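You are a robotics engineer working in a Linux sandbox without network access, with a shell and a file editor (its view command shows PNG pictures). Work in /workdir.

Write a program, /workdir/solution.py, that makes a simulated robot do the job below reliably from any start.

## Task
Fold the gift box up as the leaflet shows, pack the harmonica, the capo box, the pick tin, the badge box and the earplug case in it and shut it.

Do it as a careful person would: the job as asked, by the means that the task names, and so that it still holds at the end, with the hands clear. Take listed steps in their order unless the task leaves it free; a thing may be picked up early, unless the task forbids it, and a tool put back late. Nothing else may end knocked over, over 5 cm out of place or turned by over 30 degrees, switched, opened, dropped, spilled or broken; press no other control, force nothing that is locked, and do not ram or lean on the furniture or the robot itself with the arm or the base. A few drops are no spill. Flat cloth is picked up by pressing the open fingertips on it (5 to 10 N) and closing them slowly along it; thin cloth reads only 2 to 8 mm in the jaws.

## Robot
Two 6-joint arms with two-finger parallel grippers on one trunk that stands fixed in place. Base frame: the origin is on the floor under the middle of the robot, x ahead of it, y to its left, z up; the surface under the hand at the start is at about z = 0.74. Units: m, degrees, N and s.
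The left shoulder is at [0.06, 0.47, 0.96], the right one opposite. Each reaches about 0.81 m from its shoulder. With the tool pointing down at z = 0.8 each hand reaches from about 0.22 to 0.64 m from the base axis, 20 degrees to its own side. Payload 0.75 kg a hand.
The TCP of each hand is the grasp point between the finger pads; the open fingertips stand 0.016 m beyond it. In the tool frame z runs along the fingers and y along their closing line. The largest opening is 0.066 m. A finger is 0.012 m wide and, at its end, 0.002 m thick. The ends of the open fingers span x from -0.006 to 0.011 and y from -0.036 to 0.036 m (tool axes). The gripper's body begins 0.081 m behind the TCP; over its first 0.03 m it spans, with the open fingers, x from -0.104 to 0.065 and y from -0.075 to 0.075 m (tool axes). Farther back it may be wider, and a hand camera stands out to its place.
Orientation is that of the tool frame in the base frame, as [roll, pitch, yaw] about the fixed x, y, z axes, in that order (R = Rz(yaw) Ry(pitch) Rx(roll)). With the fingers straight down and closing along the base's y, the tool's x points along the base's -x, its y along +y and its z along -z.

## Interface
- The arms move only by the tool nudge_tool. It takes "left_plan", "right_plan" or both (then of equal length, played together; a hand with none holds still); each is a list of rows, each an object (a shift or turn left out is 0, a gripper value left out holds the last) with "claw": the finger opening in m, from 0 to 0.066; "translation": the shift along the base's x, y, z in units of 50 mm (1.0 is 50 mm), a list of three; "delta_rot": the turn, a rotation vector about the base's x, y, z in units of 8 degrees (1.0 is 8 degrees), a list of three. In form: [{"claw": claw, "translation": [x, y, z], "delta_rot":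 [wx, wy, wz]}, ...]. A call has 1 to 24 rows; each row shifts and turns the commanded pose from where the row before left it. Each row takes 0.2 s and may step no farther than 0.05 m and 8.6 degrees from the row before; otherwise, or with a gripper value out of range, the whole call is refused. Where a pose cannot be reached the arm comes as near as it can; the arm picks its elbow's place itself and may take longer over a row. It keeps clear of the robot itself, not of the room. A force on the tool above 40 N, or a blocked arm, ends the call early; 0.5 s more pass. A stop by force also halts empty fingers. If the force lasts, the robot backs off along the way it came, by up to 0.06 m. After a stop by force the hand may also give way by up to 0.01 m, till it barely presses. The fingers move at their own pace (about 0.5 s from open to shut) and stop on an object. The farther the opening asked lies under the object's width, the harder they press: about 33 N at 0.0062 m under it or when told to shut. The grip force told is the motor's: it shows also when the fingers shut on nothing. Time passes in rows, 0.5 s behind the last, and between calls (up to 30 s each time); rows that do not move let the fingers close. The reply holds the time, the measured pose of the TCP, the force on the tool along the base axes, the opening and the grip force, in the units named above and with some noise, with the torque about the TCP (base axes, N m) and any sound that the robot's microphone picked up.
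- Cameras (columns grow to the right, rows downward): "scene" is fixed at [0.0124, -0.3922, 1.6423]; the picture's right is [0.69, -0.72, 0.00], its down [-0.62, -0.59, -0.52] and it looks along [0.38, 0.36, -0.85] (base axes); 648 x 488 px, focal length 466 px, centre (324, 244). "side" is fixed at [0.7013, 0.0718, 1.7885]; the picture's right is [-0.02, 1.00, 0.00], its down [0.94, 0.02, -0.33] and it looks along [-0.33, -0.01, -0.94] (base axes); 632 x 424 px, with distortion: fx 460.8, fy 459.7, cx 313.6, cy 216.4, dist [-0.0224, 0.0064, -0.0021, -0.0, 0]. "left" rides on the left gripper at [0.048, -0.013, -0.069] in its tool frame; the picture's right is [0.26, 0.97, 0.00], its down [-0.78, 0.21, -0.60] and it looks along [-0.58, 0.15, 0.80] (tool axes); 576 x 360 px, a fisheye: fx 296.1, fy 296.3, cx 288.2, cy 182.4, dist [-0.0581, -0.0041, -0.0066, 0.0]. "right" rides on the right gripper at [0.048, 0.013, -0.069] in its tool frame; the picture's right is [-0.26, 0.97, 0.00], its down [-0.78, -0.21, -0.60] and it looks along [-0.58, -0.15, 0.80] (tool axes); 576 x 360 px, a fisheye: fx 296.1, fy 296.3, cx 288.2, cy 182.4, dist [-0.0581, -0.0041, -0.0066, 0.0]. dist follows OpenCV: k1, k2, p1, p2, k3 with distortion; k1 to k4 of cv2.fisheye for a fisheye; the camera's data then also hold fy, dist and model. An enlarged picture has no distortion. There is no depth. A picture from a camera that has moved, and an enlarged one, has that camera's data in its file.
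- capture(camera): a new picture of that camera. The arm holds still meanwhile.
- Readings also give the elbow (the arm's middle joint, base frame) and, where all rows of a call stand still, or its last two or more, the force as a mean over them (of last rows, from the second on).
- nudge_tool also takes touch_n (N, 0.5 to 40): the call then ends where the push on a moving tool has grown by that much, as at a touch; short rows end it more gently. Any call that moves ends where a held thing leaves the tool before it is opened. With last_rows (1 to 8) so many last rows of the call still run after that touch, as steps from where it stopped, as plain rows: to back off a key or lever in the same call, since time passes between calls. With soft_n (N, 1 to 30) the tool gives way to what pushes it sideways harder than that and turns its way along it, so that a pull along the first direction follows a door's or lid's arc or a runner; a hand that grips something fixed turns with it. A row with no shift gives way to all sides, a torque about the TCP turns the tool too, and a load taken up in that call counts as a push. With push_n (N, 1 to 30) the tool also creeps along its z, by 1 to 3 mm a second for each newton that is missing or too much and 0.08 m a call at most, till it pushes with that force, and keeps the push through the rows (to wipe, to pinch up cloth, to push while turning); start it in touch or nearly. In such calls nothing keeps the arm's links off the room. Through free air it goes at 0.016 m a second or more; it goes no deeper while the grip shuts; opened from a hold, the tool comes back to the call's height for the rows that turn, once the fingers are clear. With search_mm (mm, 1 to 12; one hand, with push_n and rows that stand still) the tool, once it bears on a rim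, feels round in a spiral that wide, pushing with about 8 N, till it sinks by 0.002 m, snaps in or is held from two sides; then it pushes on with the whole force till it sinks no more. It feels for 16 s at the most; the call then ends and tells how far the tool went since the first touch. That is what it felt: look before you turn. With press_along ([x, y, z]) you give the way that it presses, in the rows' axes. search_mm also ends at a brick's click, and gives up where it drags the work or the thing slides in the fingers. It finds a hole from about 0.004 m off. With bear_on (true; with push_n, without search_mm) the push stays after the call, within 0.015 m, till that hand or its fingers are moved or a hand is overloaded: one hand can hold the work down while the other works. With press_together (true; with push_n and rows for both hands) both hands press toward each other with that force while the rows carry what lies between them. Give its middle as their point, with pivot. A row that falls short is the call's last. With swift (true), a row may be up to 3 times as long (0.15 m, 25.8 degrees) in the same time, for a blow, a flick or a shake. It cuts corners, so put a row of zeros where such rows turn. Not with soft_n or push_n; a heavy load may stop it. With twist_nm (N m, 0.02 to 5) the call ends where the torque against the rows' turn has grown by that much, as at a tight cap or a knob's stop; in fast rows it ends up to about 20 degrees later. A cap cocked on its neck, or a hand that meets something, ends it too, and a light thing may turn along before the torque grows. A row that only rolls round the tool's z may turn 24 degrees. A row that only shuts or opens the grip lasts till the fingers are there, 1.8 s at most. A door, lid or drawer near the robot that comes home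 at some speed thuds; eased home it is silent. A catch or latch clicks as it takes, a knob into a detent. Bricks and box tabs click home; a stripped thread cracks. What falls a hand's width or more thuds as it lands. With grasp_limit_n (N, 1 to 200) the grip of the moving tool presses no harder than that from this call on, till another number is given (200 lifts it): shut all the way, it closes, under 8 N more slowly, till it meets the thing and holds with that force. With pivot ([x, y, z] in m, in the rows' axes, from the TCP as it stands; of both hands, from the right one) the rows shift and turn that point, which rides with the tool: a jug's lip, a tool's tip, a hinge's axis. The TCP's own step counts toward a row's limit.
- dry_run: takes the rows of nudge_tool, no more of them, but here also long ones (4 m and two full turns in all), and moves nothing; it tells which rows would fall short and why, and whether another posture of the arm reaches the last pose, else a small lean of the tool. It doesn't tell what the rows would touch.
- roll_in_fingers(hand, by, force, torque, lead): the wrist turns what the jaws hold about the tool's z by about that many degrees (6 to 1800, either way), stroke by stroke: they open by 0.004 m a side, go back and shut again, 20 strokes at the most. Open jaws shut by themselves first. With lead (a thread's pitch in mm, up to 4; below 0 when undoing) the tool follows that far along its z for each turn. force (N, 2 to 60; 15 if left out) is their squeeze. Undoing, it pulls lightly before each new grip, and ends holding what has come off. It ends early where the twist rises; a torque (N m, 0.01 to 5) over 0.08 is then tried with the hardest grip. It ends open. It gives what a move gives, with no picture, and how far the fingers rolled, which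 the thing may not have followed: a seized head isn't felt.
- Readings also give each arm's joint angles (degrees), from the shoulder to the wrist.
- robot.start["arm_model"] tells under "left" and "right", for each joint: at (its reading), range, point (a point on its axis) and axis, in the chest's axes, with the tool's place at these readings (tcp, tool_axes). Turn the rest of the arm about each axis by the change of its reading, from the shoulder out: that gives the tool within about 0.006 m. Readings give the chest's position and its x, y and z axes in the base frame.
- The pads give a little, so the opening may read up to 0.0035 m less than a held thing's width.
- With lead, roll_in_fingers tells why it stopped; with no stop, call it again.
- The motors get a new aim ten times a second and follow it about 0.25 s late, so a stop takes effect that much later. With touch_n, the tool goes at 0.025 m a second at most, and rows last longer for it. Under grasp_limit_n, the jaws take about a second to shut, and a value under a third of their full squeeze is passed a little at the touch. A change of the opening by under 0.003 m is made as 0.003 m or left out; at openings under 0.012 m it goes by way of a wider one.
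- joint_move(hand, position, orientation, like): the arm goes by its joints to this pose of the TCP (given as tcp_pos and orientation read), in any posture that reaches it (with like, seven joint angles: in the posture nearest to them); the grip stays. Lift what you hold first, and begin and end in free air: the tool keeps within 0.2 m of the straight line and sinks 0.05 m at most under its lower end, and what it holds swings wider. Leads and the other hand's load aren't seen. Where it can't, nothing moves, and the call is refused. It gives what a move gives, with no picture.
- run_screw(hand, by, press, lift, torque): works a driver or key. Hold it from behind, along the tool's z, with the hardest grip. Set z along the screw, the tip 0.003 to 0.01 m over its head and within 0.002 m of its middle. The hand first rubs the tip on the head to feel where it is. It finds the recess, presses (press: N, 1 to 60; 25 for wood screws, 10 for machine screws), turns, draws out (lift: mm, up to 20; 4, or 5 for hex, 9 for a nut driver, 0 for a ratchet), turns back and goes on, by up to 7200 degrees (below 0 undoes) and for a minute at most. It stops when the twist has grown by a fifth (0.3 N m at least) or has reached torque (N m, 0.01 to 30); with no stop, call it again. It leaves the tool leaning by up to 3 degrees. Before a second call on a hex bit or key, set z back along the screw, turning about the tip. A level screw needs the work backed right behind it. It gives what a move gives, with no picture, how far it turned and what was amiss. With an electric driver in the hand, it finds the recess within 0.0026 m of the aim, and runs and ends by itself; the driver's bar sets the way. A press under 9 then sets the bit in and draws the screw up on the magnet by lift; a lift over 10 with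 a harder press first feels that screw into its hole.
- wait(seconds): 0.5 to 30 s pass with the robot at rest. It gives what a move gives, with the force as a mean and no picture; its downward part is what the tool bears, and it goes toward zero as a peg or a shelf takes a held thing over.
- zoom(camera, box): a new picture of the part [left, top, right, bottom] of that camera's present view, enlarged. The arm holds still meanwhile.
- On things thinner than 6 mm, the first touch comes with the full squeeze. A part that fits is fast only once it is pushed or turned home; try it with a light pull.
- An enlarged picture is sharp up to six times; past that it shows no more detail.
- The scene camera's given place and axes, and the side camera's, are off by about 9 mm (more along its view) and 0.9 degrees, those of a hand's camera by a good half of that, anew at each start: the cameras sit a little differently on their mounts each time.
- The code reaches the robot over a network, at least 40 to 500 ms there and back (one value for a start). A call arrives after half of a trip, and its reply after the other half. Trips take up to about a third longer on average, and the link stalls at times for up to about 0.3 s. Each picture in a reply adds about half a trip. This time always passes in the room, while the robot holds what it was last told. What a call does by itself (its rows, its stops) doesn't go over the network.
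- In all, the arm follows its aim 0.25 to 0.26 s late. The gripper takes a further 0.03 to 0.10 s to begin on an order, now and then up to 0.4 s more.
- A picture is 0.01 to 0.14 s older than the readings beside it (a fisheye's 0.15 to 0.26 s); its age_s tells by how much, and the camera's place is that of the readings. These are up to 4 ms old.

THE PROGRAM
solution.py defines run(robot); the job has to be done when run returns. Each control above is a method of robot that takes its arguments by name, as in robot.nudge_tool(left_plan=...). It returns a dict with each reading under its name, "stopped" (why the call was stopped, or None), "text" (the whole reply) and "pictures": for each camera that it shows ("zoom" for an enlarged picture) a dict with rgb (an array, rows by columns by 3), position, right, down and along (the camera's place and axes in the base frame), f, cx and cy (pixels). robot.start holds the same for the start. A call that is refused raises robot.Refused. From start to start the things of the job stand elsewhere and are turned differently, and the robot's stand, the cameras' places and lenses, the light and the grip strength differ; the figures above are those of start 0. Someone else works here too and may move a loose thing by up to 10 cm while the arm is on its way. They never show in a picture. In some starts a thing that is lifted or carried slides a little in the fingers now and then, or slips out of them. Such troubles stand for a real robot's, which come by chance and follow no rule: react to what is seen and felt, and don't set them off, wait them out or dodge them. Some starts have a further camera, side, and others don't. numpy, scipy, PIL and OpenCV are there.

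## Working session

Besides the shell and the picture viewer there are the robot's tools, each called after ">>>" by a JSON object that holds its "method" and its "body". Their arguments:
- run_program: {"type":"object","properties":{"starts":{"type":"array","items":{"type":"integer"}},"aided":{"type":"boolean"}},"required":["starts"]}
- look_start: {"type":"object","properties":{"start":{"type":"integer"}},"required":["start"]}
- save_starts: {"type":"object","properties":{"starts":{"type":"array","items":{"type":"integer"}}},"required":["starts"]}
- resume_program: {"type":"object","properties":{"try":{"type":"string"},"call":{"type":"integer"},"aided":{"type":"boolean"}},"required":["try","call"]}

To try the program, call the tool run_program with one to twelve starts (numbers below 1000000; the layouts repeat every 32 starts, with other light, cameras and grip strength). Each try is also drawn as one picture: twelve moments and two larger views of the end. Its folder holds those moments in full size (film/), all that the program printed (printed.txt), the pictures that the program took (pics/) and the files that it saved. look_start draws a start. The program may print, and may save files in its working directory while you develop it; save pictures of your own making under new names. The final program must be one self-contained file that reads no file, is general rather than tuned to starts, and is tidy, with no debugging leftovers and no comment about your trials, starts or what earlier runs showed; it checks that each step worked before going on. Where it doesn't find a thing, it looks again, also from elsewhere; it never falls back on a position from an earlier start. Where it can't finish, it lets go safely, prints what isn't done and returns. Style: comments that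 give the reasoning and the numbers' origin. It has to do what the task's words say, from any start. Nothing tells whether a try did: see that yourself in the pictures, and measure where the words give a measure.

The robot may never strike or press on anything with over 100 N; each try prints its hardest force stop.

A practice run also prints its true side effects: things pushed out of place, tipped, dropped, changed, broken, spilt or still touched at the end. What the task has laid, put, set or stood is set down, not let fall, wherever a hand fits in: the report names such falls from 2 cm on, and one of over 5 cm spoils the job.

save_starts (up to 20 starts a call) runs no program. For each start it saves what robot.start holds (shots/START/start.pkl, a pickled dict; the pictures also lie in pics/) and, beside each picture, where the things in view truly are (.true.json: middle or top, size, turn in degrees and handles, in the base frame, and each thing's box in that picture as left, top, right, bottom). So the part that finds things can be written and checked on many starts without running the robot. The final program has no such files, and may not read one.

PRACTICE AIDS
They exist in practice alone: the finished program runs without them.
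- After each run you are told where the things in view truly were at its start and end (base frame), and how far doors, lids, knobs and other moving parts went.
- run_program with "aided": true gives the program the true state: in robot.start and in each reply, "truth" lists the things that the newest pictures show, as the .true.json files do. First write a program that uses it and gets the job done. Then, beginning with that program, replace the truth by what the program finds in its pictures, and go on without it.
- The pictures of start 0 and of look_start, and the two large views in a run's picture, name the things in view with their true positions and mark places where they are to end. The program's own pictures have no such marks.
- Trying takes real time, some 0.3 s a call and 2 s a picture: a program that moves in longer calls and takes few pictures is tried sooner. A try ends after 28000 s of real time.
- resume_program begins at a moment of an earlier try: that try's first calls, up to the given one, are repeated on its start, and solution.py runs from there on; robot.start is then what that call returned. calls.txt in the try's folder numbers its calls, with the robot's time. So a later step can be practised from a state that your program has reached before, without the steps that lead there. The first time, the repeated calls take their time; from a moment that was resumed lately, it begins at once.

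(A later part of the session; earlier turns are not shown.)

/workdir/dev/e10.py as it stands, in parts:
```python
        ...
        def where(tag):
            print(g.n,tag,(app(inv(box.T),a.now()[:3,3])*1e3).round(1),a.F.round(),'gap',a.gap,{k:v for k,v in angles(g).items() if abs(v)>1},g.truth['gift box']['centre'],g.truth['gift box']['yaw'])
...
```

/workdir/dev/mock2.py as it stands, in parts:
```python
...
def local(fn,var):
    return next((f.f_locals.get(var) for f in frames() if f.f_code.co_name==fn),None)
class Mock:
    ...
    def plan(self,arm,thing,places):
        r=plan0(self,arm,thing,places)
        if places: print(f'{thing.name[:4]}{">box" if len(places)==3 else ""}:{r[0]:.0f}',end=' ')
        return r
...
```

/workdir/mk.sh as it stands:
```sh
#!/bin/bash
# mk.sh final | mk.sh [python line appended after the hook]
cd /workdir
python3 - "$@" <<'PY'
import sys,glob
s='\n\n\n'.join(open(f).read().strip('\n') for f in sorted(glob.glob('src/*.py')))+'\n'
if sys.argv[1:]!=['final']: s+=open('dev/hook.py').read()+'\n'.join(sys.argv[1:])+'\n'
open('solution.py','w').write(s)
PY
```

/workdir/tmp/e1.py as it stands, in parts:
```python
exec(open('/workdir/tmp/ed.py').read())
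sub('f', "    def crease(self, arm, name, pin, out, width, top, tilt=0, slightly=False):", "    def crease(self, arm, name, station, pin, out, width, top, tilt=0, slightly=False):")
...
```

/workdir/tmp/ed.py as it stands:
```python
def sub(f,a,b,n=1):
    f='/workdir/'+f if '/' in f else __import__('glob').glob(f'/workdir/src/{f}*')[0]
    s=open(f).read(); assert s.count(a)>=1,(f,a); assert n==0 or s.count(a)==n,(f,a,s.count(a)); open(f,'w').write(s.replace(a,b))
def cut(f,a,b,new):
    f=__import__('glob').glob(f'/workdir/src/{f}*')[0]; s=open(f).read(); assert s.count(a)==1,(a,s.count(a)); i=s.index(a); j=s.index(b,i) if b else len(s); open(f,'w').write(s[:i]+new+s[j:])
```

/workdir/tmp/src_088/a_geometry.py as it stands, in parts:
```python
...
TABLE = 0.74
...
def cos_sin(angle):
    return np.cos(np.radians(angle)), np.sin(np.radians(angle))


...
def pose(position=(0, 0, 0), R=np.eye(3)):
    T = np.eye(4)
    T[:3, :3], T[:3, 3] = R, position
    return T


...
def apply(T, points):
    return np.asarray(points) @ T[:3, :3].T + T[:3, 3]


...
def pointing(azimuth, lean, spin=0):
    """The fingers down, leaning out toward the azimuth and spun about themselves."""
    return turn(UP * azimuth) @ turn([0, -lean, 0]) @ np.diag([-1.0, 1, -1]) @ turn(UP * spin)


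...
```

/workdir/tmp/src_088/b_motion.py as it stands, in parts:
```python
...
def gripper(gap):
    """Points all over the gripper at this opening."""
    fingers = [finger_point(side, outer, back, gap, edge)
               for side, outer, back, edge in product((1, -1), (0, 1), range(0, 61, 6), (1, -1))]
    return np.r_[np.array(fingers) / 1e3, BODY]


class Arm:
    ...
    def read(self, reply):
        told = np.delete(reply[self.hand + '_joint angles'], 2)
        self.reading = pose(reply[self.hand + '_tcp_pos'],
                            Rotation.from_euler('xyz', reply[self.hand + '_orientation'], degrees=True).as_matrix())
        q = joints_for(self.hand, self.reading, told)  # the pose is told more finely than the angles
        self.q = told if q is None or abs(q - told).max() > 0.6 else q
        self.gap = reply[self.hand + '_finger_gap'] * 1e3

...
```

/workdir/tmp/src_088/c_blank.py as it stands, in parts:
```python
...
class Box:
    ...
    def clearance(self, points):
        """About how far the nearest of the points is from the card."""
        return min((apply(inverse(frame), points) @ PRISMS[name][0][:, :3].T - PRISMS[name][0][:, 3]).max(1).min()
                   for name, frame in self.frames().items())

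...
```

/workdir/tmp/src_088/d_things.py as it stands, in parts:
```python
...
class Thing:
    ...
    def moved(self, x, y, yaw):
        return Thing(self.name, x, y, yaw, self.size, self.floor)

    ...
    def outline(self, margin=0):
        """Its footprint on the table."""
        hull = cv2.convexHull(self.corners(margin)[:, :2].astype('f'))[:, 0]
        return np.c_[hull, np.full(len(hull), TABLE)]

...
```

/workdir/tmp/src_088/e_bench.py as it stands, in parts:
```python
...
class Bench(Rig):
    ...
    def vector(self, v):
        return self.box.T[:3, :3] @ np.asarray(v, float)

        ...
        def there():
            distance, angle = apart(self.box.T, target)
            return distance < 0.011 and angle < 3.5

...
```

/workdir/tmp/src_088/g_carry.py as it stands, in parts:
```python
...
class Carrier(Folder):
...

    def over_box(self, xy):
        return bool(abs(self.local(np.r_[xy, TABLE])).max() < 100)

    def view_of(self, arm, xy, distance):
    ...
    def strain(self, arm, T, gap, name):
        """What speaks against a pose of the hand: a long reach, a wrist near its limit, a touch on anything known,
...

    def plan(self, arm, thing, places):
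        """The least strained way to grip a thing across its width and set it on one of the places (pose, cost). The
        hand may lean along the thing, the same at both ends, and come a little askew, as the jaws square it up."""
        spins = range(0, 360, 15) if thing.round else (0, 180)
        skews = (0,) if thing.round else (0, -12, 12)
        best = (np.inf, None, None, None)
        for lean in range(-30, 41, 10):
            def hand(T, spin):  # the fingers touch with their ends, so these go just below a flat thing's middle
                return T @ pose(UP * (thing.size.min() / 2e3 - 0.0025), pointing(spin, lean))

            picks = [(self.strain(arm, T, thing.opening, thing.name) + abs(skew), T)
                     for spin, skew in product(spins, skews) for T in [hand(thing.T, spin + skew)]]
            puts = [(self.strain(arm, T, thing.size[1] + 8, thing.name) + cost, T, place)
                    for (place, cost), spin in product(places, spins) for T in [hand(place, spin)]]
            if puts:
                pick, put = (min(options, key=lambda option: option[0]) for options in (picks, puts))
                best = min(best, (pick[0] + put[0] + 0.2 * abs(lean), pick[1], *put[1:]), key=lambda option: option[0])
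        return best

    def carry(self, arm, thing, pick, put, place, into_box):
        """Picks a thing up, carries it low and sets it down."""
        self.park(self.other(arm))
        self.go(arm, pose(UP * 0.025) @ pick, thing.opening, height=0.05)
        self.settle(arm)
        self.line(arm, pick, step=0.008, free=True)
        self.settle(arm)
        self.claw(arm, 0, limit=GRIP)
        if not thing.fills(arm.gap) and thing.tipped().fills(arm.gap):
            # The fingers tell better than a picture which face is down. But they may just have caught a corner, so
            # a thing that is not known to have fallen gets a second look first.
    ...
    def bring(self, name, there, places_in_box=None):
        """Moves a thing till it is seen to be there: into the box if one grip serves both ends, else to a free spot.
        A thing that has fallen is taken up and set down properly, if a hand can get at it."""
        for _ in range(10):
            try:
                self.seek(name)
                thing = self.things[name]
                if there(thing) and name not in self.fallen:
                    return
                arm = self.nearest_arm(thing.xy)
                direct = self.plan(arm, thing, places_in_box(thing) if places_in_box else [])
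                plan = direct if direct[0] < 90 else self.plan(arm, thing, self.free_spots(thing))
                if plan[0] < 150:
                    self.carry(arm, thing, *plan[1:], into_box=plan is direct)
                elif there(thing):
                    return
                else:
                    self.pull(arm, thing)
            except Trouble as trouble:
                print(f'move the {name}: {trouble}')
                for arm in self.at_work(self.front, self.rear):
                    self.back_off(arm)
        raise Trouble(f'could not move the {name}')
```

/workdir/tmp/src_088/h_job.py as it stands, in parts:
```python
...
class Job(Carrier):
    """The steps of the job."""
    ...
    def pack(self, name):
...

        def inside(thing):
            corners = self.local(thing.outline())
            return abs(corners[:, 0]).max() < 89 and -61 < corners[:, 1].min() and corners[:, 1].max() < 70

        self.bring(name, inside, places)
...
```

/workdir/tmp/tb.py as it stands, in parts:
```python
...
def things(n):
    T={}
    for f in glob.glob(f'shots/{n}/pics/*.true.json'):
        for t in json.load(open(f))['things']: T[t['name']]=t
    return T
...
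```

```bash
cd /workdir && cat tmp/ed.py && python3 - <<'E'
exec(open('/workdir/tmp/ed.py').read())
cut('g','    def plan(self, arm, thing, places):','    def carry(','''    def plan(self, arm, thing, places):
        """The least strained way to grip a thing across its width and set it on one of the places (pose, cost). The
        hand may lean along the thing, the same at both ends, and come a little askew, as the jaws square it up. No
        card may stand in the way of the closing fingers; in the box, that may leave room only toward one end."""
        spins = range(0, 360, 15) if thing.round else (0, 180)
        skews = (0,) if thing.round else (0, -12, 12)
        ends = (0, -0.25, 0.25) if self.over_box(thing.xy) and not thing.round else (0,)
        jaws = np.concatenate([gripper(gap) for gap in np.linspace(thing.size[1], thing.opening, 5)])
        best = (np.inf, None, None, None)

        def free(T):
            points = apply(T, jaws)
            return self.box.clearance(points[points[:, 2] > TABLE + 0.008]) > 0.002  # the box's floor is no hindrance

        for lean, end in product(range(-30, 41, 10), ends):
            def hand(T, spin, skew=0):  # the fingers touch with their ends, so these go just below the thing's middle
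                place = np.r_[np.multiply(cos_sin(spin), end * thing.size[0]), thing.size.min() / 2 - 2.5] / 1e3
                return T @ pose(place, pointing(spin + skew, lean))

            picks = [(self.strain(arm, T, thing.opening, thing.name) + abs(skew) + 40 * abs(end), T)
                     for spin, skew in product(spins, skews) for T in [hand(thing.T, spin, skew)] if free(T)]
            puts = [(self.strain(arm, T, thing.size[1] + 8, thing.name) + cost, T, place)
                    for (place, cost), spin in product(places, spins) for T in [hand(place, spin)]]
            if picks and puts:
                pick, put = (min(options, key=lambda option: option[0]) for options in (picks, puts))
                best = min(best, (pick[0] + put[0] + 0.2 * abs(lean), pick[1], *put[1:]), key=lambda option: option[0])
        return best

''')
sub('g','''                elif there(thing):
                    return
''','''                elif there(thing) or places_in_box and self.over_box(thing.xy, (85, 65)):
                    return  # between the walls a hook would only drag the box along
''')
sub('g','''    def over_box(self, xy):
        return bool(abs(self.local(np.r_[xy, TABLE])).max() < 100)
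''','''    def over_box(self, xy, within=100):
        return bool((abs(self.local(np.r_[xy, TABLE])[:2]) < within).all())
''')
sub('h','''        def inside(thing):
            corners = self.local(thing.outline())
            return abs(corners[:, 0]).max() < 89 and -61 < corners[:, 1].min() and corners[:, 1].max() < 70
''','''        def inside(thing):  # clear of the flap and the wings; toward the back, the wings taper off above the things
            across, back, _ = self.local(thing.outline()).T
            return (abs(across) < np.where(back < 25, 89, 99)).all() and -61 < back.min() and back.max() < 80
''')
E
grep -n "def cos_sin" -A3 src/a_geometry.py; grep -n "def pointing" -A6 src/a_geometry.py; cat mockall.sh; sed -n 1,200p dev/mock2.py
```

```text
def sub(f,a,b,n=1):
    f='/workdir/'+f if '/' in f else __import__('glob').glob(f'/workdir/src/{f}*')[0]
    s=open(f).read(); assert s.count(a)>=1,(f,a); assert n==0 or s.count(a)==n,(f,a,s.count(a)); open(f,'w').write(s.replace(a,b))
def cut(f,a,b,new):
    f=__import__('glob').glob(f'/workdir/src/{f}*')[0]; s=open(f).read(); assert s.count(a)==1,(a,s.count(a)); i=s.index(a); j=s.index(b,i) if b else len(s); open(f,'w').write(s[:i]+new+s[j:])
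31:def cos_sin(angle):
32-    return np.cos(np.radians(angle)), np.sin(np.radians(angle))
33-
34-
82:def pointing(azimuth, lean, spin=0):
83-    """The fingers down, leaning out toward the azimuth and spun about themselves."""
84-    return turn(UP * azimuth) @ turn([0, -lean, 0]) @ np.diag([-1.0, 1, -1]) @ turn(UP * spin)
85-
86-
87-# -------------------------------------------------------------------------------------------------------- kinematics
88-
#!/bin/bash
cd /workdir; (FAST=1 python3 dev/mock2.py $(seq 0 15) > tmp/m1.txt 2>&1 &  FAST=1 python3 dev/mock2.py $(seq 16 31) > tmp/m2.txt 2>&1; wait)
python3 - <<'PY'
import re
s=open('/workdir/tmp/m1.txt').read()+open('/workdir/tmp/m2.txt').read()
s=re.sub(r"\d+ !! \['heard: click, click'\]\n","",s); s=re.sub(r"DONE \d+\n +calls (\d+).*",r"ok \1",s); s=re.sub(r"\w+>box:[12]?\d ","",s)
for l in s.split('\n'):
    if 'not done yet' not in l: print(l[:170])
PY
"""Kinematic stand-in: python3 dev/mock2.py START... (runs solution.py with vision patched out)"""
import sys,pickle,json,glob,os,numpy as np
exec(open('/workdir/dev/geom.py').read()+open('/workdir/dev/kin.py').read()+open('/workdir/dev/shape.py').read())
SAG=np.array([0,0.17,0.08,0.9,0.5,0]); PLAY=np.array([0.21,1.1,0.54,0.12,0.37,0.26])
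EDGE=[254,270,218,256,182,162,262,228,262,208,260,198,208,264,266,224,282,258,210,204,218,262,202,215,252,280,274,156,278,202,252,274]
FAST=os.environ.get('FAST')
def frames():
    f=sys._getframe(1)
    while f: yield f; f=f.f_back
def local(fn,var):
    return next((f.f_locals.get(var) for f in frames() if f.f_code.co_name==fn),None)
class Mock:
    class Refused(Exception): pass
    def __init__(s,n):
        s.start=pickle.load(open(f'/workdir/shots/{n}/start.pkl','rb')); s.T=T={}
        for f in glob.glob(f'/workdir/shots/{n}/pics/*.true.json'):
            for t in json.load(open(f))['things']: T[t['name']]=t
        s.q={};s.cmd={};s.s={};s.gap={};s.t=0;s.n=0;s.pics=0;s.low=[];s.worst={}
        for h in ('left','right'):
            q=np.delete(s.start[h+'_joint angles'],2); s.q[h]=q; s.s[h]=q-SAG*gravity(h,q); s.cmd[h]=fk(h,s.s[h]); s.gap[h]=0.066
    def adopt(s,job):
        for h,a in job.arms.items(): s.gap[h]=a.gap/1e3; s.cmd[h]=a.command; s.q[h]=a.q; s.s[h]=a.q-SAG*gravity(h,a.q)
    def reply(s,text=''):
        s.n+=1; r={'stopped':None,'text':text,'pictures':{},'time':s.t}
        for h,q in s.q.items():
            T=fk(h,q); r.update({h+'_tcp_pos':T[:3,3].tolist(),h+'_orientation':Rot.from_matrix(T[:3,:3]).as_euler('xyz',degrees=True).tolist(),h+'_joint angles':np.insert(q,2,0).tolist(),h+'_finger_gap':s.gap[h],h+'_contact_force':[0,0,0]})
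        return r
    def grip(s,w,names):
        if 'claw' in names and 'strokes' in names and w<0.045:
            a=s.job.box.angle[local('strokes','name')]; return (local('strokes','width')+5 if a<8 else 45 if a<20 or local('strokes','slightly') else 20)/1e3
        if 'claw' in names and w==0:
            if 'carry' in names and 'go' not in names: return (min if os.environ.get('TIP') else max)(local('carry','thing').size[1:])/1e3-0.001
            if 'go' not in names: return 0.003
        if 'roll' in names and w==0.006: return 0.009
        return w
    def nudge_tool(s,left_plan=None,right_plan=None,**kw):
        names=[f.f_code.co_name for f in frames()]; job=s.job
        where='/'.join([n for n in names if n not in ('call','play','move','line','attempt','action','nudge_tool','<lambda>','frames','run','<module>','<listcomp>','main')][::-1][:3])
        for i in range(len(left_plan or right_plan)):
          for h,P in (('left',left_plan),('right',right_plan)):
            for row in (P or [])[i:i+1]:
                t=np.array(row.get('translation',[0,0,0]))*0.05; w=np.array(row.get('delta_rot',[0,0,0]))*8
                assert np.linalg.norm(t)<=0.05 and np.linalg.norm(w)<=8.6 and len(P)<=24
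                C=s.cmd[h]=pose(s.cmd[h][:3,3]+t,rv(w)@s.cmd[h][:3,:3]); qc=ik(h,C,s.q[h])
                assert qc is not None, 'mock: out of reach '+where
                s.s[h]=np.clip(s.s[h],qc-PLAY,qc+PLAY); s.q[h]=s.s[h]+SAG*gravity(h,s.q[h])
                if 'claw' in row: s.gap[h]=s.grip(row['claw'],names)
                P=np.concatenate([v[0] for k,v in arm_parts(h,s.q[h],s.gap[h]).items()]); P=P[P[:,2]<0.768]
                if len(P) and not {'bring','drag'}&set(names): s.low.append(job.local(P)[::3,:2])
          found={}
          Q={h:job.arms[h].aim if job.arms[h].force.any() and not P_ else q for (h,q),P_ in zip(s.q.items(),(left_plan,right_plan))}
          if not FAST: found={k:v*1e3 for k,v in {**clearances(Q,s.gap),**s.boxgaps(Q)}.items() if v<(0.03 if k[0]=='L' else 0.008)}
          for h,q in s.q.items():
              if abs(q[4])<12: found[h+' q5']=abs(q[4])
              r=np.linalg.norm(fk(h,q,True)[2][4]-SH[h])
              if r>0.565: found[h+' r']=-r*1e3
          for k,v in found.items(): d=s.worst.setdefault(where,{}); d[k]=min(d.get(k,99),round(v))
        s.t+=0.5+0.2*len(left_plan or right_plan); return s.reply('heard: click, click' if 'press_home' in names and 'claw' in names and not job.clicks else '')
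    def boxgaps(s,Q):
        G=s.G; out={}
        if not s.job.box: return out
        parts={h:arm_parts(h,Q[h],s.gap[h]) for h in s.q}
        for n,F in s.job.box.frames().items():
            P=G['PRISMS'][n][0]
            if abs(F[2,2])>0.999 and F[2,3]<0.745: continue
            for h in s.q:
                for a,(A,r) in parts[h].items():
                    if a not in ('finger','upper'): out[f'{h[0]}{a}-{n}']=(app(inv(F),A)@P[:,:3].T-P[:,3]).max(1).min()-r
        return out
    def wait(s,seconds): s.t+=seconds; return s.reply()
    def capture(s,camera): s.n+=1; s.pics+=1; return {'text':'','stopped':None,'pictures':{camera:s.start['pictures'][camera]}}
def main(n):
    m=Mock(n); G={}; exec(compile(open('/workdir/solution.py').read(),'solution.py','exec'),G); m.G=G; Job=G['Job']; t=m.T['gift box']
    def calib(self):
        self.box=G['Box'].lying(*t['centre'][:2],t['yaw']); self.park(*self.arms.values()); self.wood[:]=(G['CELLS'][...,0]>EDGE[n]/1e3)&(abs(G['CELLS'][...,1])<0.59)&(G['CELLS'][...,0]<0.72); self.wood[(G["CELLS"][...,0]>0.62)&(abs(G["CELLS"][...,1])<0.27)]=-1
    def spot(self,picture,name,xy,radius,**k):
        if name not in self.things:
            i=m.T.get(name,{'centre':[0.5,0.45],'yaw':0})
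            if np.linalg.norm(xy-i['centre'][:2])>radius: return False
            self.things[name]=G['Thing'](name,*i['centre'][:2],i['yaw'])
        return True
    def locate(self,arm,*names,**k): self.wait(0.5); m.pics+=1; self.box.angle['lid']+=3*(self.box.angle['lid']==88); return True
    def view(self,arm):
        self.wait(0.5); m.pics+=1; return PIC
    PIC=G['Picture'](m.start['pictures']['left']); PIC.colour['wood'][:]=False
    Job.note_table=lambda *a:0; Job.calibrate_arms=calib; Job.spot=spot; Job.locate=locate; Job.view=view; G['QUIET']=True
    plan0,pull0=Job.plan,Job.pull
    def plan(self,arm,thing,places):
        r=plan0(self,arm,thing,places)
        if places: print(f'{thing.name[:4]}{">box" if len(places)==3 else ""}:{r[0]:.0f}',end=' ')
        return r
    Job.plan=plan; Job.pull=lambda *a:(print('PULL',end=' '),pull0(*a))
    os.chdir('/workdir/tmp'); print(n,end=' '); G['run'](m); print('   calls',m.n,'pics',m.pics,'time',round(m.t))
    for k,v in m.worst.items():
        if not FAST or min(v.values())<-580: print('    ',k,v)
    if m.low: np.save('low.npy',np.concatenate(m.low))
if __name__=='__main__':
    for n in sys.argv[1:]: main(int(n))
```

```bash
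cd /workdir && ./mk.sh && python3 - <<'E'
s=open('/workdir/dev/mock2.py').read()
if 'SHIFT' not in s:
    s=s.replace("    Job.plan=plan;","""    if os.environ.get('SHIFT'):
        carry0,done=Job.carry,set(); D=eval(os.environ['SHIFT'])
        def carry(self,arm,thing,pick,put,place,into_box):
            if self.over_box(thing.xy): print('[repick',arm.hand[0],(self.local(pick[:3,3])-self.local(thing.T[:3,3])).round()[:2],end='] ')
            carry0(self,arm,thing,pick,put,place,into_box)
            if into_box and thing.name not in done and thing.name[:4] in D:
                done.add(thing.name); t=self.things[thing.name]; d=D[thing.name[:4]]; self.things[thing.name]=t.moved(*(t.xy+self.vector((d[0]/1e3,d[1]/1e3,0))[:2]),t.yaw+d[2])
        Job.carry=carry
    Job.plan=plan;""")
    open('/workdir/dev/mock2.py','w').write(s)
E
(time FAST=1 SHIFT="dict(harm=(-13,-14,0),capo=(-16,0,0),pick=(16,0,0),badg=(0,-9,0),earp=(16,0,0))" python3 dev/mock2.py 3 20) 2>&1 | cut -c1-700 & (FAST=1 SHIFT="dict(harm=(-12,18,0),capo=(-16,0,8),pick=(15,-16,0),badg=(-26,-8,0),earp=(16,14,0))" python3 dev/mock2.py 3 20) 2>&1 | cut -c1-700; wait
```

```text
3 harm:16 capo:3 badg:inf PULL badg:13 316 !! ['heard: click, click']
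harm>box:3 harm>box:18 [repick l [26.  0.]] capo>box:4 capo>box:49 [repick r [0. 0.]] pick>box:46 pick>box:inf pick:inf badg>box:23 badg>box:inf badg:inf earp>box:13 DONE 733
   calls 733 pics 70 time 1384
20 badg:14 earp:5 291 !! ['heard: click, click']
harm>box:23 harm>box:18 [repick r [26.  0.]] capo>box:10 capo>box:49 [repick l [0. 0.]] pick>box:10 pick>box:inf pick:inf badg>box:27 badg>box:inf badg:inf earp>box:10 DONE 713
   calls 713 pics 67 time 1360
     find_all/calib/park {'left r': -594}

real	1m13.703s
user	1m9.324s
sys	0m0.385s
3 harm:16 capo:3 badg:inf PULL badg:13 316 !! ['heard: click, click']
harm>box:3 harm>box:inf harm:inf PULL harm>box:inf harm:inf PULL harm>box:145 harm:139 harm>box:21 capo>box:4 capo>box:47 [repick r [0. 0.]] pick>box:46 pick>box:inf pick:inf badg>box:23 badg>box:inf badg:inf earp>box:13 DONE 762
   calls 762 pics 73 time 1442
20 badg:14 earp:5 291 !! ['heard: click, click']
harm>box:23 harm>box:inf harm:inf PULL harm>box:inf harm:inf PULL harm>box:145 harm:155 PULL harm>box:28 capo>box:10 capo>box:50 [repick l [20. -3.]] pick>box:10 pick>box:inf pick:inf badg>box:27 badg>box:inf badg:inf earp>box:9 DONE 736
   calls 736 pics 70 time 1410
     find_all/calib/park {'left r': -594}
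```

```bash
cd /workdir && python3 - <<'E'
exec(open('/workdir/tmp/ed.py').read())
sub('g','self.over_box(thing.xy, (85, 65))','self.over_box(thing.xy, (95, 75))')
E
./mk.sh && (time ./mockall.sh) 2>&1 | cut -c1-130 | head -60
```

```text
0 harm:10 pick:12 capo>box:inf capo:inf PULL pick>box:31 ok 690
1 capo:10 pick:15 badg:6 pick>box:31 ok 700
2 capo:18 pick:6 harm>box:inf harm:inf PULL pick>box:31 ok 691
3 harm:16 capo:3 badg:inf PULL badg:13 pick>box:46 ok 705
4 capo:13 badg:8 ok 686
5 pick:9 badg:9 ok 686
6 pick:15 pick>box:31 ok 672
7 harm:5 capo:9 earp:4 ok 698
8 pick:9 badg:10 harm>box:46 pick>box:31 ok 687
9 harm:4 capo:8 badg:8 ok 699
10 capo:15 pick:5 pick>box:31 ok 684
11 harm:3 pick>box:31 ok 670
12 harm:5 capo:5 badg:14 earp:10 pick>box:38 ok 712
13 harm:18 capo:6 pick:3 pick>box:31 badg>box:41 ok 701
14 capo:13 pick:2 pick>box:31 ok 684
15 harm:5 earp:5 ok 683
16 capo:6 pick:12 earp:7 harm>box:135 harm:158 PULL pick>box:31 ok 707
17 pick:11 badg:4 pick>box:31 ok 685
18 capo:6 pick:6 badg:10 earp:4 pick>box:31 ok 712
19 harm:6 pick:13 badg:10 pick>box:31 ok 700
20 badg:14 earp:5 ok 685
     find_all/calib/park {'left r': -594}
21 capo:5 pick:8 pick>box:31 ok 685
22 capo:6 earp:17 ok 685
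23 harm:8 badg:8 pick>box:31 ok 686
24 pick:5 badg:3 ok 684
25 harm:2 pick:8 earp:3 pick>box:31 ok 698
26 badg:4 capo>box:inf capo:inf PULL capo>box:37 ok 677
27 capo:12 badg:3 ok 686
28 badg:11 ok 668
29 harm:6 capo:10 pick:5 ok 697
30 pick:7 badg:4 ok 687
31 pick:14 harm>box:45 pick>box:31 ok 671


real	6m51.024s
user	13m7.024s
sys	0m2.573s
```

```bash
cd /workdir && ./mk.sh final && awk 'length>120' solution.py | wc -l && python3 -c "import solution" && md5sum solution.py && cp solution.py tmp/solution_090.py && rm -rf tmp/src_090 && cp -r src tmp/src_090 && diff tmp/solution_088.py solution.py
```

```text
0
eb7cbf2113181412e43e5975a7dc3269  solution.py
1602,1603c1602,1603
<     def over_box(self, xy):
<         return bool(abs(self.local(np.r_[xy, TABLE])).max() < 100)
---
>     def over_box(self, xy, within=100):
>         return bool((abs(self.local(np.r_[xy, TABLE])[:2]) < within).all())
1672c1672,1673
<         hand may lean along the thing, the same at both ends, and come a little askew, as the jaws square it up."""
---
>         hand may lean along the thing, the same at both ends, and come a little askew, as the jaws square it up. No
>         card may stand in the way of the closing fingers; in the box, that may leave room only toward one end."""
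1674a1676,1677
>         ends = (0, -0.25, 0.25) if self.over_box(thing.xy) and not thing.round else (0,)
>         jaws = np.concatenate([gripper(gap) for gap in np.linspace(thing.size[1], thing.opening, 5)])
1676,1678d1678
<         for lean in range(-30, 41, 10):
<             def hand(T, spin):  # the fingers touch with their ends, so these go just below a flat thing's middle
<                 return T @ pose(UP * (thing.size.min() / 2e3 - 0.0025), pointing(spin, lean))
1680,1681c1680,1690
<             picks = [(self.strain(arm, T, thing.opening, thing.name) + abs(skew), T)
<                      for spin, skew in product(spins, skews) for T in [hand(thing.T, spin + skew)]]
---
>         def free(T):
>             points = apply(T, jaws)
>             return self.box.clearance(points[points[:, 2] > TABLE + 0.008]) > 0.002  # the box's floor is no hindrance
> 
>         for lean, end in product(range(-30, 41, 10), ends):
>             def hand(T, spin, skew=0):  # the fingers touch with their ends, so these go just below the thing's middle
>                 place = np.r_[np.multiply(cos_sin(spin), end * thing.size[0]), thing.size.min() / 2 - 2.5] / 1e3
>                 return T @ pose(place, pointing(spin + skew, lean))
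> 
>             picks = [(self.strain(arm, T, thing.opening, thing.name) + abs(skew) + 40 * abs(end), T)
>                      for spin, skew in product(spins, skews) for T in [hand(thing.T, spin, skew)] if free(T)]
1684c1693
<             if puts:
---
>             if picks and puts:
1780,1781c1789,1790
<                 elif there(thing):
<                     return
---
>                 elif there(thing) or places_in_box and self.over_box(thing.xy, (95, 75)):
>                     return  # between the walls a hook would only drag the box along
1931,1933c1940,1942
<         def inside(thing):
<             corners = self.local(thing.outline())
<             return abs(corners[:, 0]).max() < 89 and -61 < corners[:, 1].min() and corners[:, 1].max() < 70
---
>         def inside(thing):  # clear of the flap and the wings; toward the back, the wings taper off above the things
>             across, back, _ = self.local(thing.outline()).T
>             return (abs(across) < np.where(back < 25, 89, 99)).all() and -61 < back.min() and back.max() < 80
```

>>> {"method": "run_program", "body": {"starts": [227,236,237,238,239,240,241,242,243,244,245,246]}}

```text
start 227: the program ran to its end; ended at 1911 s after 955 calls; force stops 0; side effects: none; picture: runs/090_start227/film.png
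truly, at the start (base frame, m): gift box middle [0.484, -0.029, 0.741], turned 18.0 degrees; harmonica middle [0.495, -0.302, 0.75], turned -55.0 degrees; gift box inside top [0.483, -0.028, 0.743], turned 18.0 degrees; capo box middle [0.398, -0.418, 0.75], turned 22.0 degrees; pick tin middle [0.613, -0.351, 0.749], turned 100.0 degrees; badge box middle [0.614, 0.228, 0.749], turned 72.0 degrees; earplug case middle [0.506, 0.372, 0.75], turned 63.0 degrees; gift box left lid wing middle [0.314, 0.13, 0.741], turned to 0.0 degrees (shut 90.0, open 0.0); gift box left back ear middle [0.335, 0.03, 0.741], turned to 0.0 degrees (shut 90.0, open 0.0); gift box lid middle [0.421, 0.162, 0.741], turned to 0.0 degrees (shut 90.0, open 0.0); gift box back wall middle [0.452, 0.069, 0.741], turned to -0.0 degrees (shut 90.0, open 0.0); gift box lid flap middle [0.392, 0.251, 0.741], turned to 0.0 degrees (shut 90.0, open 0.0); gift box left side middle [0.367, -0.068, 0.741], turned to 0.0 degrees (shut 90.0, open 0.0); gift box right lid wing middle [0.527, 0.2, 0.741], turned to 0.0 degrees (shut 90.0, open 0.0); gift box left front ear middle [0.399, -0.165, 0.741], turned to -0.0 degrees (shut 90.0, open 0.0); gift box right back ear middle [0.569, 0.107, 0.741], turned to 0.0 degrees (shut 90.0, open 0.0)
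truly, at the end (base frame, m): gift box middle [0.382, -0.003, 0.741], turned 3.0 degrees; harmonica middle [0.353, 0.043, 0.753], turned 4.0 degrees; gift box inside top [0.382, -0.001, 0.743], turned 3.0 degrees; capo box middle [0.344, 0.006, 0.753], turned 1.0 degrees; pick tin middle [0.431, -0.027, 0.752], turned 4.0 degrees; badge box middle [0.359, -0.044, 0.752], turned 2.0 degrees; earplug case middle [0.437, 0.033, 0.753], turned 25.0 degrees; gift box left front ear middle [0.318, -0.079, 0.768], turned to 89.6 degrees (shut 90.0, open 0.0); gift box wall top middle [0.386, -0.076, 0.795], turned to 86.1 degrees (shut 90.0, open 0.0); gift box left back ear middle [0.311, 0.067, 0.768], turned to 89.4 degrees (shut 90.0, open 0.0); gift box back wall middle [0.378, 0.075, 0.768], turned to 87.6 degrees (shut 90.0, open 0.0); gift box front wall middle [0.386, -0.079, 0.768], turned to 89.5 degrees (shut 90.0, open 0.0); gift box inner wall middle [0.386, -0.072, 0.769], turned to 93.1 degrees (shut 90.0, open 0.0); gift box lid flap middle [0.385, -0.068, 0.772], turned to 87.4 degrees (shut 90.0, open 0.0); gift box right back ear middle [0.446, 0.074, 0.768], turned to 89.5 degrees (shut 90.0, open 0.0); gift box right front ear middle [0.453, -0.073, 0.768], turned to 89.6 degrees (shut 90.0, open 0.0)
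truly, parts that move: gift box left lid wing turns from 90 (shut) to 0 (open) degrees: 0 at the start, 0 to 159.6 on the way, 89.5 at the end; gift box left back ear turns from 90 (shut) to 0 (open) degrees: 0 at the start, -56.6 to 137.8 on the way, 89.4 at the end; gift box lid turns from 90 (shut) to 0 (open) degrees: 0 at the start, -0.8 to 92.4 on the way, 92.3 at the end; gift box back wall turns from 90 (shut) to 0 (open) degrees: -0 at the start, -2.1 to 90.7 on the way, 87.6 at the end; gift box lid flap turns from 90 (shut) to 0 (open) degrees: 0 at the start, 0 to 127.5 on the way, 87.4 at the end; gift box left side turns from 90 (shut) to 0 (open) degrees: 0 at the start, 0 to 155.6 on the way, 89.3 at the end; gift box right lid wing turns from 90 (shut) to 0 (open) degrees: 0 at the start, 0 to 159.7 on the way, 94.9 at the end; gift box left front ear turns from 90 (shut) to 0 (open) degrees: -0 at the start, -56.3 to 143 on the way, 89.6 at the end
move the harmonica: the harmonica is not between the fingers
raise the near side: not done yet
The box is folded, packed and shut.

start 236: the program ran to its end; ended at 2116 s after 947 calls; force stops 0; side effects: none; picture: runs/090_start236/film.png
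truly, at the start (base frame, m): gift box middle [0.396, -0.099, 0.741], turned 11.0 degrees; harmonica middle [0.475, -0.407, 0.75], turned 68.0 degrees; gift box inside top [0.396, -0.097, 0.743], turned 11.0 degrees; capo box middle [0.34, -0.394, 0.75], turned 20.0 degrees; pick tin middle [0.629, -0.315, 0.749], turned 132.0 degrees; badge box middle [0.506, 0.208, 0.749], turned 171.0 degrees; earplug case middle [0.423, 0.266, 0.75], turned -167.0 degrees; gift box back wall middle [0.376, 0.002, 0.741], turned to -0.0 degrees (shut 90.0, open 0.0); gift box lid middle [0.357, 0.098, 0.741], turned to 0.0 degrees (shut 90.0, open 0.0); gift box left back ear middle [0.255, -0.023, 0.741], turned to 0.0 degrees (shut 90.0, open 0.0); gift box left lid wing middle [0.246, 0.079, 0.741], turned to 0.0 degrees (shut 90.0, open 0.0); gift box right back ear middle [0.497, 0.026, 0.741], turned to 0.0 degrees (shut 90.0, open 0.0); gift box right lid wing middle [0.466, 0.124, 0.741], turned to 0.0 degrees (shut 90.0, open 0.0); gift box lid flap middle [0.338, 0.19, 0.741], turned to 0.0 degrees (shut 90.0, open 0.0); gift box left side middle [0.275, -0.123, 0.741], turned to 0.0 degrees (shut 90.0, open 0.0); gift box inner wall middle [0.428, -0.258, 0.741], turned to -0.0 degrees (shut 90.0, open 0.0)
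truly, at the end (base frame, m): gift box middle [0.375, -0.012, 0.741], turned 1.0 degrees; harmonica middle [0.349, 0.035, 0.753], turned -180.0 degrees; gift box inside top [0.375, -0.01, 0.743], turned 1.0 degrees; capo box middle [0.343, 0.004, 0.753], turned 0.0 degrees; pick tin middle [0.424, -0.034, 0.752], turned -179.0 degrees; badge box middle [0.355, -0.048, 0.752], turned -177.0 degrees; earplug case middle [0.431, 0.026, 0.753], turned -31.0 degrees; gift box left front ear middle [0.309, -0.087, 0.768], turned to 89.6 degrees (shut 90.0, open 0.0); gift box wall top middle [0.377, -0.085, 0.795], turned to 90.0 degrees (shut 90.0, open 0.0); gift box front wall middle [0.377, -0.089, 0.768], turned to 89.5 degrees (shut 90.0, open 0.0); gift box inner wall middle [0.376, -0.082, 0.768], turned to 89.3 degrees (shut 90.0, open 0.0); gift box lid flap middle [0.376, -0.077, 0.772], turned to 87.3 degrees (shut 90.0, open 0.0); gift box left back ear middle [0.305, 0.06, 0.768], turned to 89.4 degrees (shut 90.0, open 0.0); gift box back wall middle [0.373, 0.066, 0.768], turned to 87.6 degrees (shut 90.0, open 0.0); gift box right front ear middle [0.444, -0.083, 0.768], turned to 89.6 degrees (shut 90.0, open 0.0); gift box right back ear middle [0.44, 0.063, 0.768], turned to 89.5 degrees (shut 90.0, open 0.0)
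truly, parts that move: gift box back wall turns from 90 (shut) to 0 (open) degrees: -0 at the start, -1.9 to 90.6 on the way, 87.6 at the end; gift box lid turns from 90 (shut) to 0 (open) degrees: 0 at the start, -1.4 to 92.4 on the way, 92.4 at the end; gift box left back ear turns from 90 (shut) to 0 (open) degrees: 0 at the start, -58.5 to 138.2 on the way, 89.4 at the end; gift box left lid wing turns from 90 (shut) to 0 (open) degrees: 0 at the start, 0 to 157.1 on the way, 88.6 at the end; gift box right back ear turns from 90 (shut) to 0 (open) degrees: 0 at the start, -70.5 to 154.2 on the way, 89.5 at the end; gift box right lid wing turns from 90 (shut) to 0 (open) degrees: 0 at the start, 0 to 161.6 on the way, 96 at the end; gift box lid flap turns from 90 (shut) to 0 (open) degrees: 0 at the start, 0 to 128.7 on the way, 87.3 at the end; gift box left side turns from 90 (shut) to 0 (open) degrees: 0 at the start, 0 to 156.1 on the way, 89.3 at the end
raise the near side: not done yet
raise the far side: not done yet
raise the inner: stopped in row 15 (right hand): the held thing left the tool; the commanded pose is now the measured one
raise the near wing: not done yet
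The box is folded, packed and shut.

start 237: the program ran to its end; ended at 1856 s after 897 calls; force stops 0; side effects: none; picture: runs/090_start237/film.png
truly, at the start (base frame, m): gift box middle [0.434, -0.078, 0.741], turned -12.0 degrees; harmonica middle [0.407, -0.31, 0.75], turned -90.0 degrees; gift box inside top [0.434, -0.076, 0.743], turned -12.0 degrees; capo box middle [0.509, -0.414, 0.75], turned -85.0 degrees; pick tin middle [0.36, -0.427, 0.749], turned 152.0 degrees; badge box middle [0.608, 0.318, 0.749], turned -131.0 degrees; earplug case middle [0.513, 0.337, 0.75], turned -117.0 degrees; gift box inner wall middle [0.399, -0.237, 0.741], turned to -0.0 degrees (shut 90.0, open 0.0); gift box wall top middle [0.406, -0.208, 0.741], turned to -0.0 degrees (shut 90.0, open 0.0); gift box front wall middle [0.412, -0.179, 0.741], turned to -0.0 degrees (shut 90.0, open 0.0); gift box left back ear middle [0.336, 0.048, 0.741], turned to 0.0 degrees (shut 90.0, open 0.0); gift box right front ear middle [0.532, -0.204, 0.741], turned to -0.0 degrees (shut 90.0, open 0.0); gift box left lid wing middle [0.368, 0.146, 0.741], turned to 0.0 degrees (shut 90.0, open 0.0); gift box left front ear middle [0.292, -0.152, 0.742], turned to -0.0 degrees (shut 90.0, open 0.0); gift box back wall middle [0.456, 0.023, 0.741], turned to 0.0 degrees (shut 90.0, open 0.0); gift box left side middle [0.314, -0.052, 0.741], turned to -0.0 degrees (shut 90.0, open 0.0)
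truly, at the end (base frame, m): gift box middle [0.391, -0.012, 0.741], turned 4.0 degrees; harmonica middle [0.357, 0.034, 0.753], turned -175.0 degrees; gift box inside top [0.391, -0.01, 0.743], turned 4.0 degrees; capo box middle [0.36, 0.002, 0.753], turned -176.0 degrees; pick tin middle [0.44, -0.033, 0.752], turned 2.0 degrees; badge box middle [0.365, -0.047, 0.752], turned -178.0 degrees; earplug case middle [0.442, 0.022, 0.753], turned -166.0 degrees; gift box left front ear middle [0.329, -0.09, 0.768], turned to 89.6 degrees (shut 90.0, open 0.0); gift box wall top middle [0.397, -0.085, 0.795], turned to 89.2 degrees (shut 90.0, open 0.0); gift box front wall middle [0.397, -0.089, 0.768], turned to 89.5 degrees (shut 90.0, open 0.0); gift box inner wall middle [0.396, -0.082, 0.769], turned to 90.1 degrees (shut 90.0, open 0.0); gift box lid flap middle [0.396, -0.077, 0.772], turned to 87.4 degrees (shut 90.0, open 0.0); gift box left back ear middle [0.318, 0.056, 0.768], turned to 89.5 degrees (shut 90.0, open 0.0); gift box back wall middle [0.385, 0.065, 0.768], turned to 87.6 degrees (shut 90.0, open 0.0); gift box right front ear middle [0.464, -0.08, 0.768], turned to 89.6 degrees (shut 90.0, open 0.0); gift box right back ear middle [0.453, 0.066, 0.768], turned to 89.5 degrees (shut 90.0, open 0.0)
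truly, parts that move: gift box inner wall turns from 90 (shut) to 0 (open) degrees: -0 at the start, -0 to 126.8 on the way, 90.1 at the end; gift box wall top turns from 90 (shut) to 0 (open) degrees: -0 at the start, -0.3 to 92.9 on the way, 89.2 at the end; gift box front wall turns from 90 (shut) to 0 (open) degrees: -0 at the start, -0.1 to 90.6 on the way, 89.5 at the end; gift box left back ear turns from 90 (shut) to 0 (open) degrees: 0 at the start, -62.6 to 144.4 on the way, 89.5 at the end; gift box right front ear turns from 90 (shut) to 0 (open) degrees: -0 at the start, -73.1 to 144.1 on the way, 89.6 at the end; gift box left lid wing turns from 90 (shut) to 0 (open) degrees: 0 at the start, 0 to 160 on the way, 89.7 at the end; gift box left front ear turns from 90 (shut) to 0 (open) degrees: -0 at the start, -62.3 to 144.1 on the way, 89.6 at the end; gift box back wall turns from 90 (shut) to 0 (open) degrees: 0 at the start, -1.9 to 90.8 on the way, 87.6 at the end
raise the inner: not done yet
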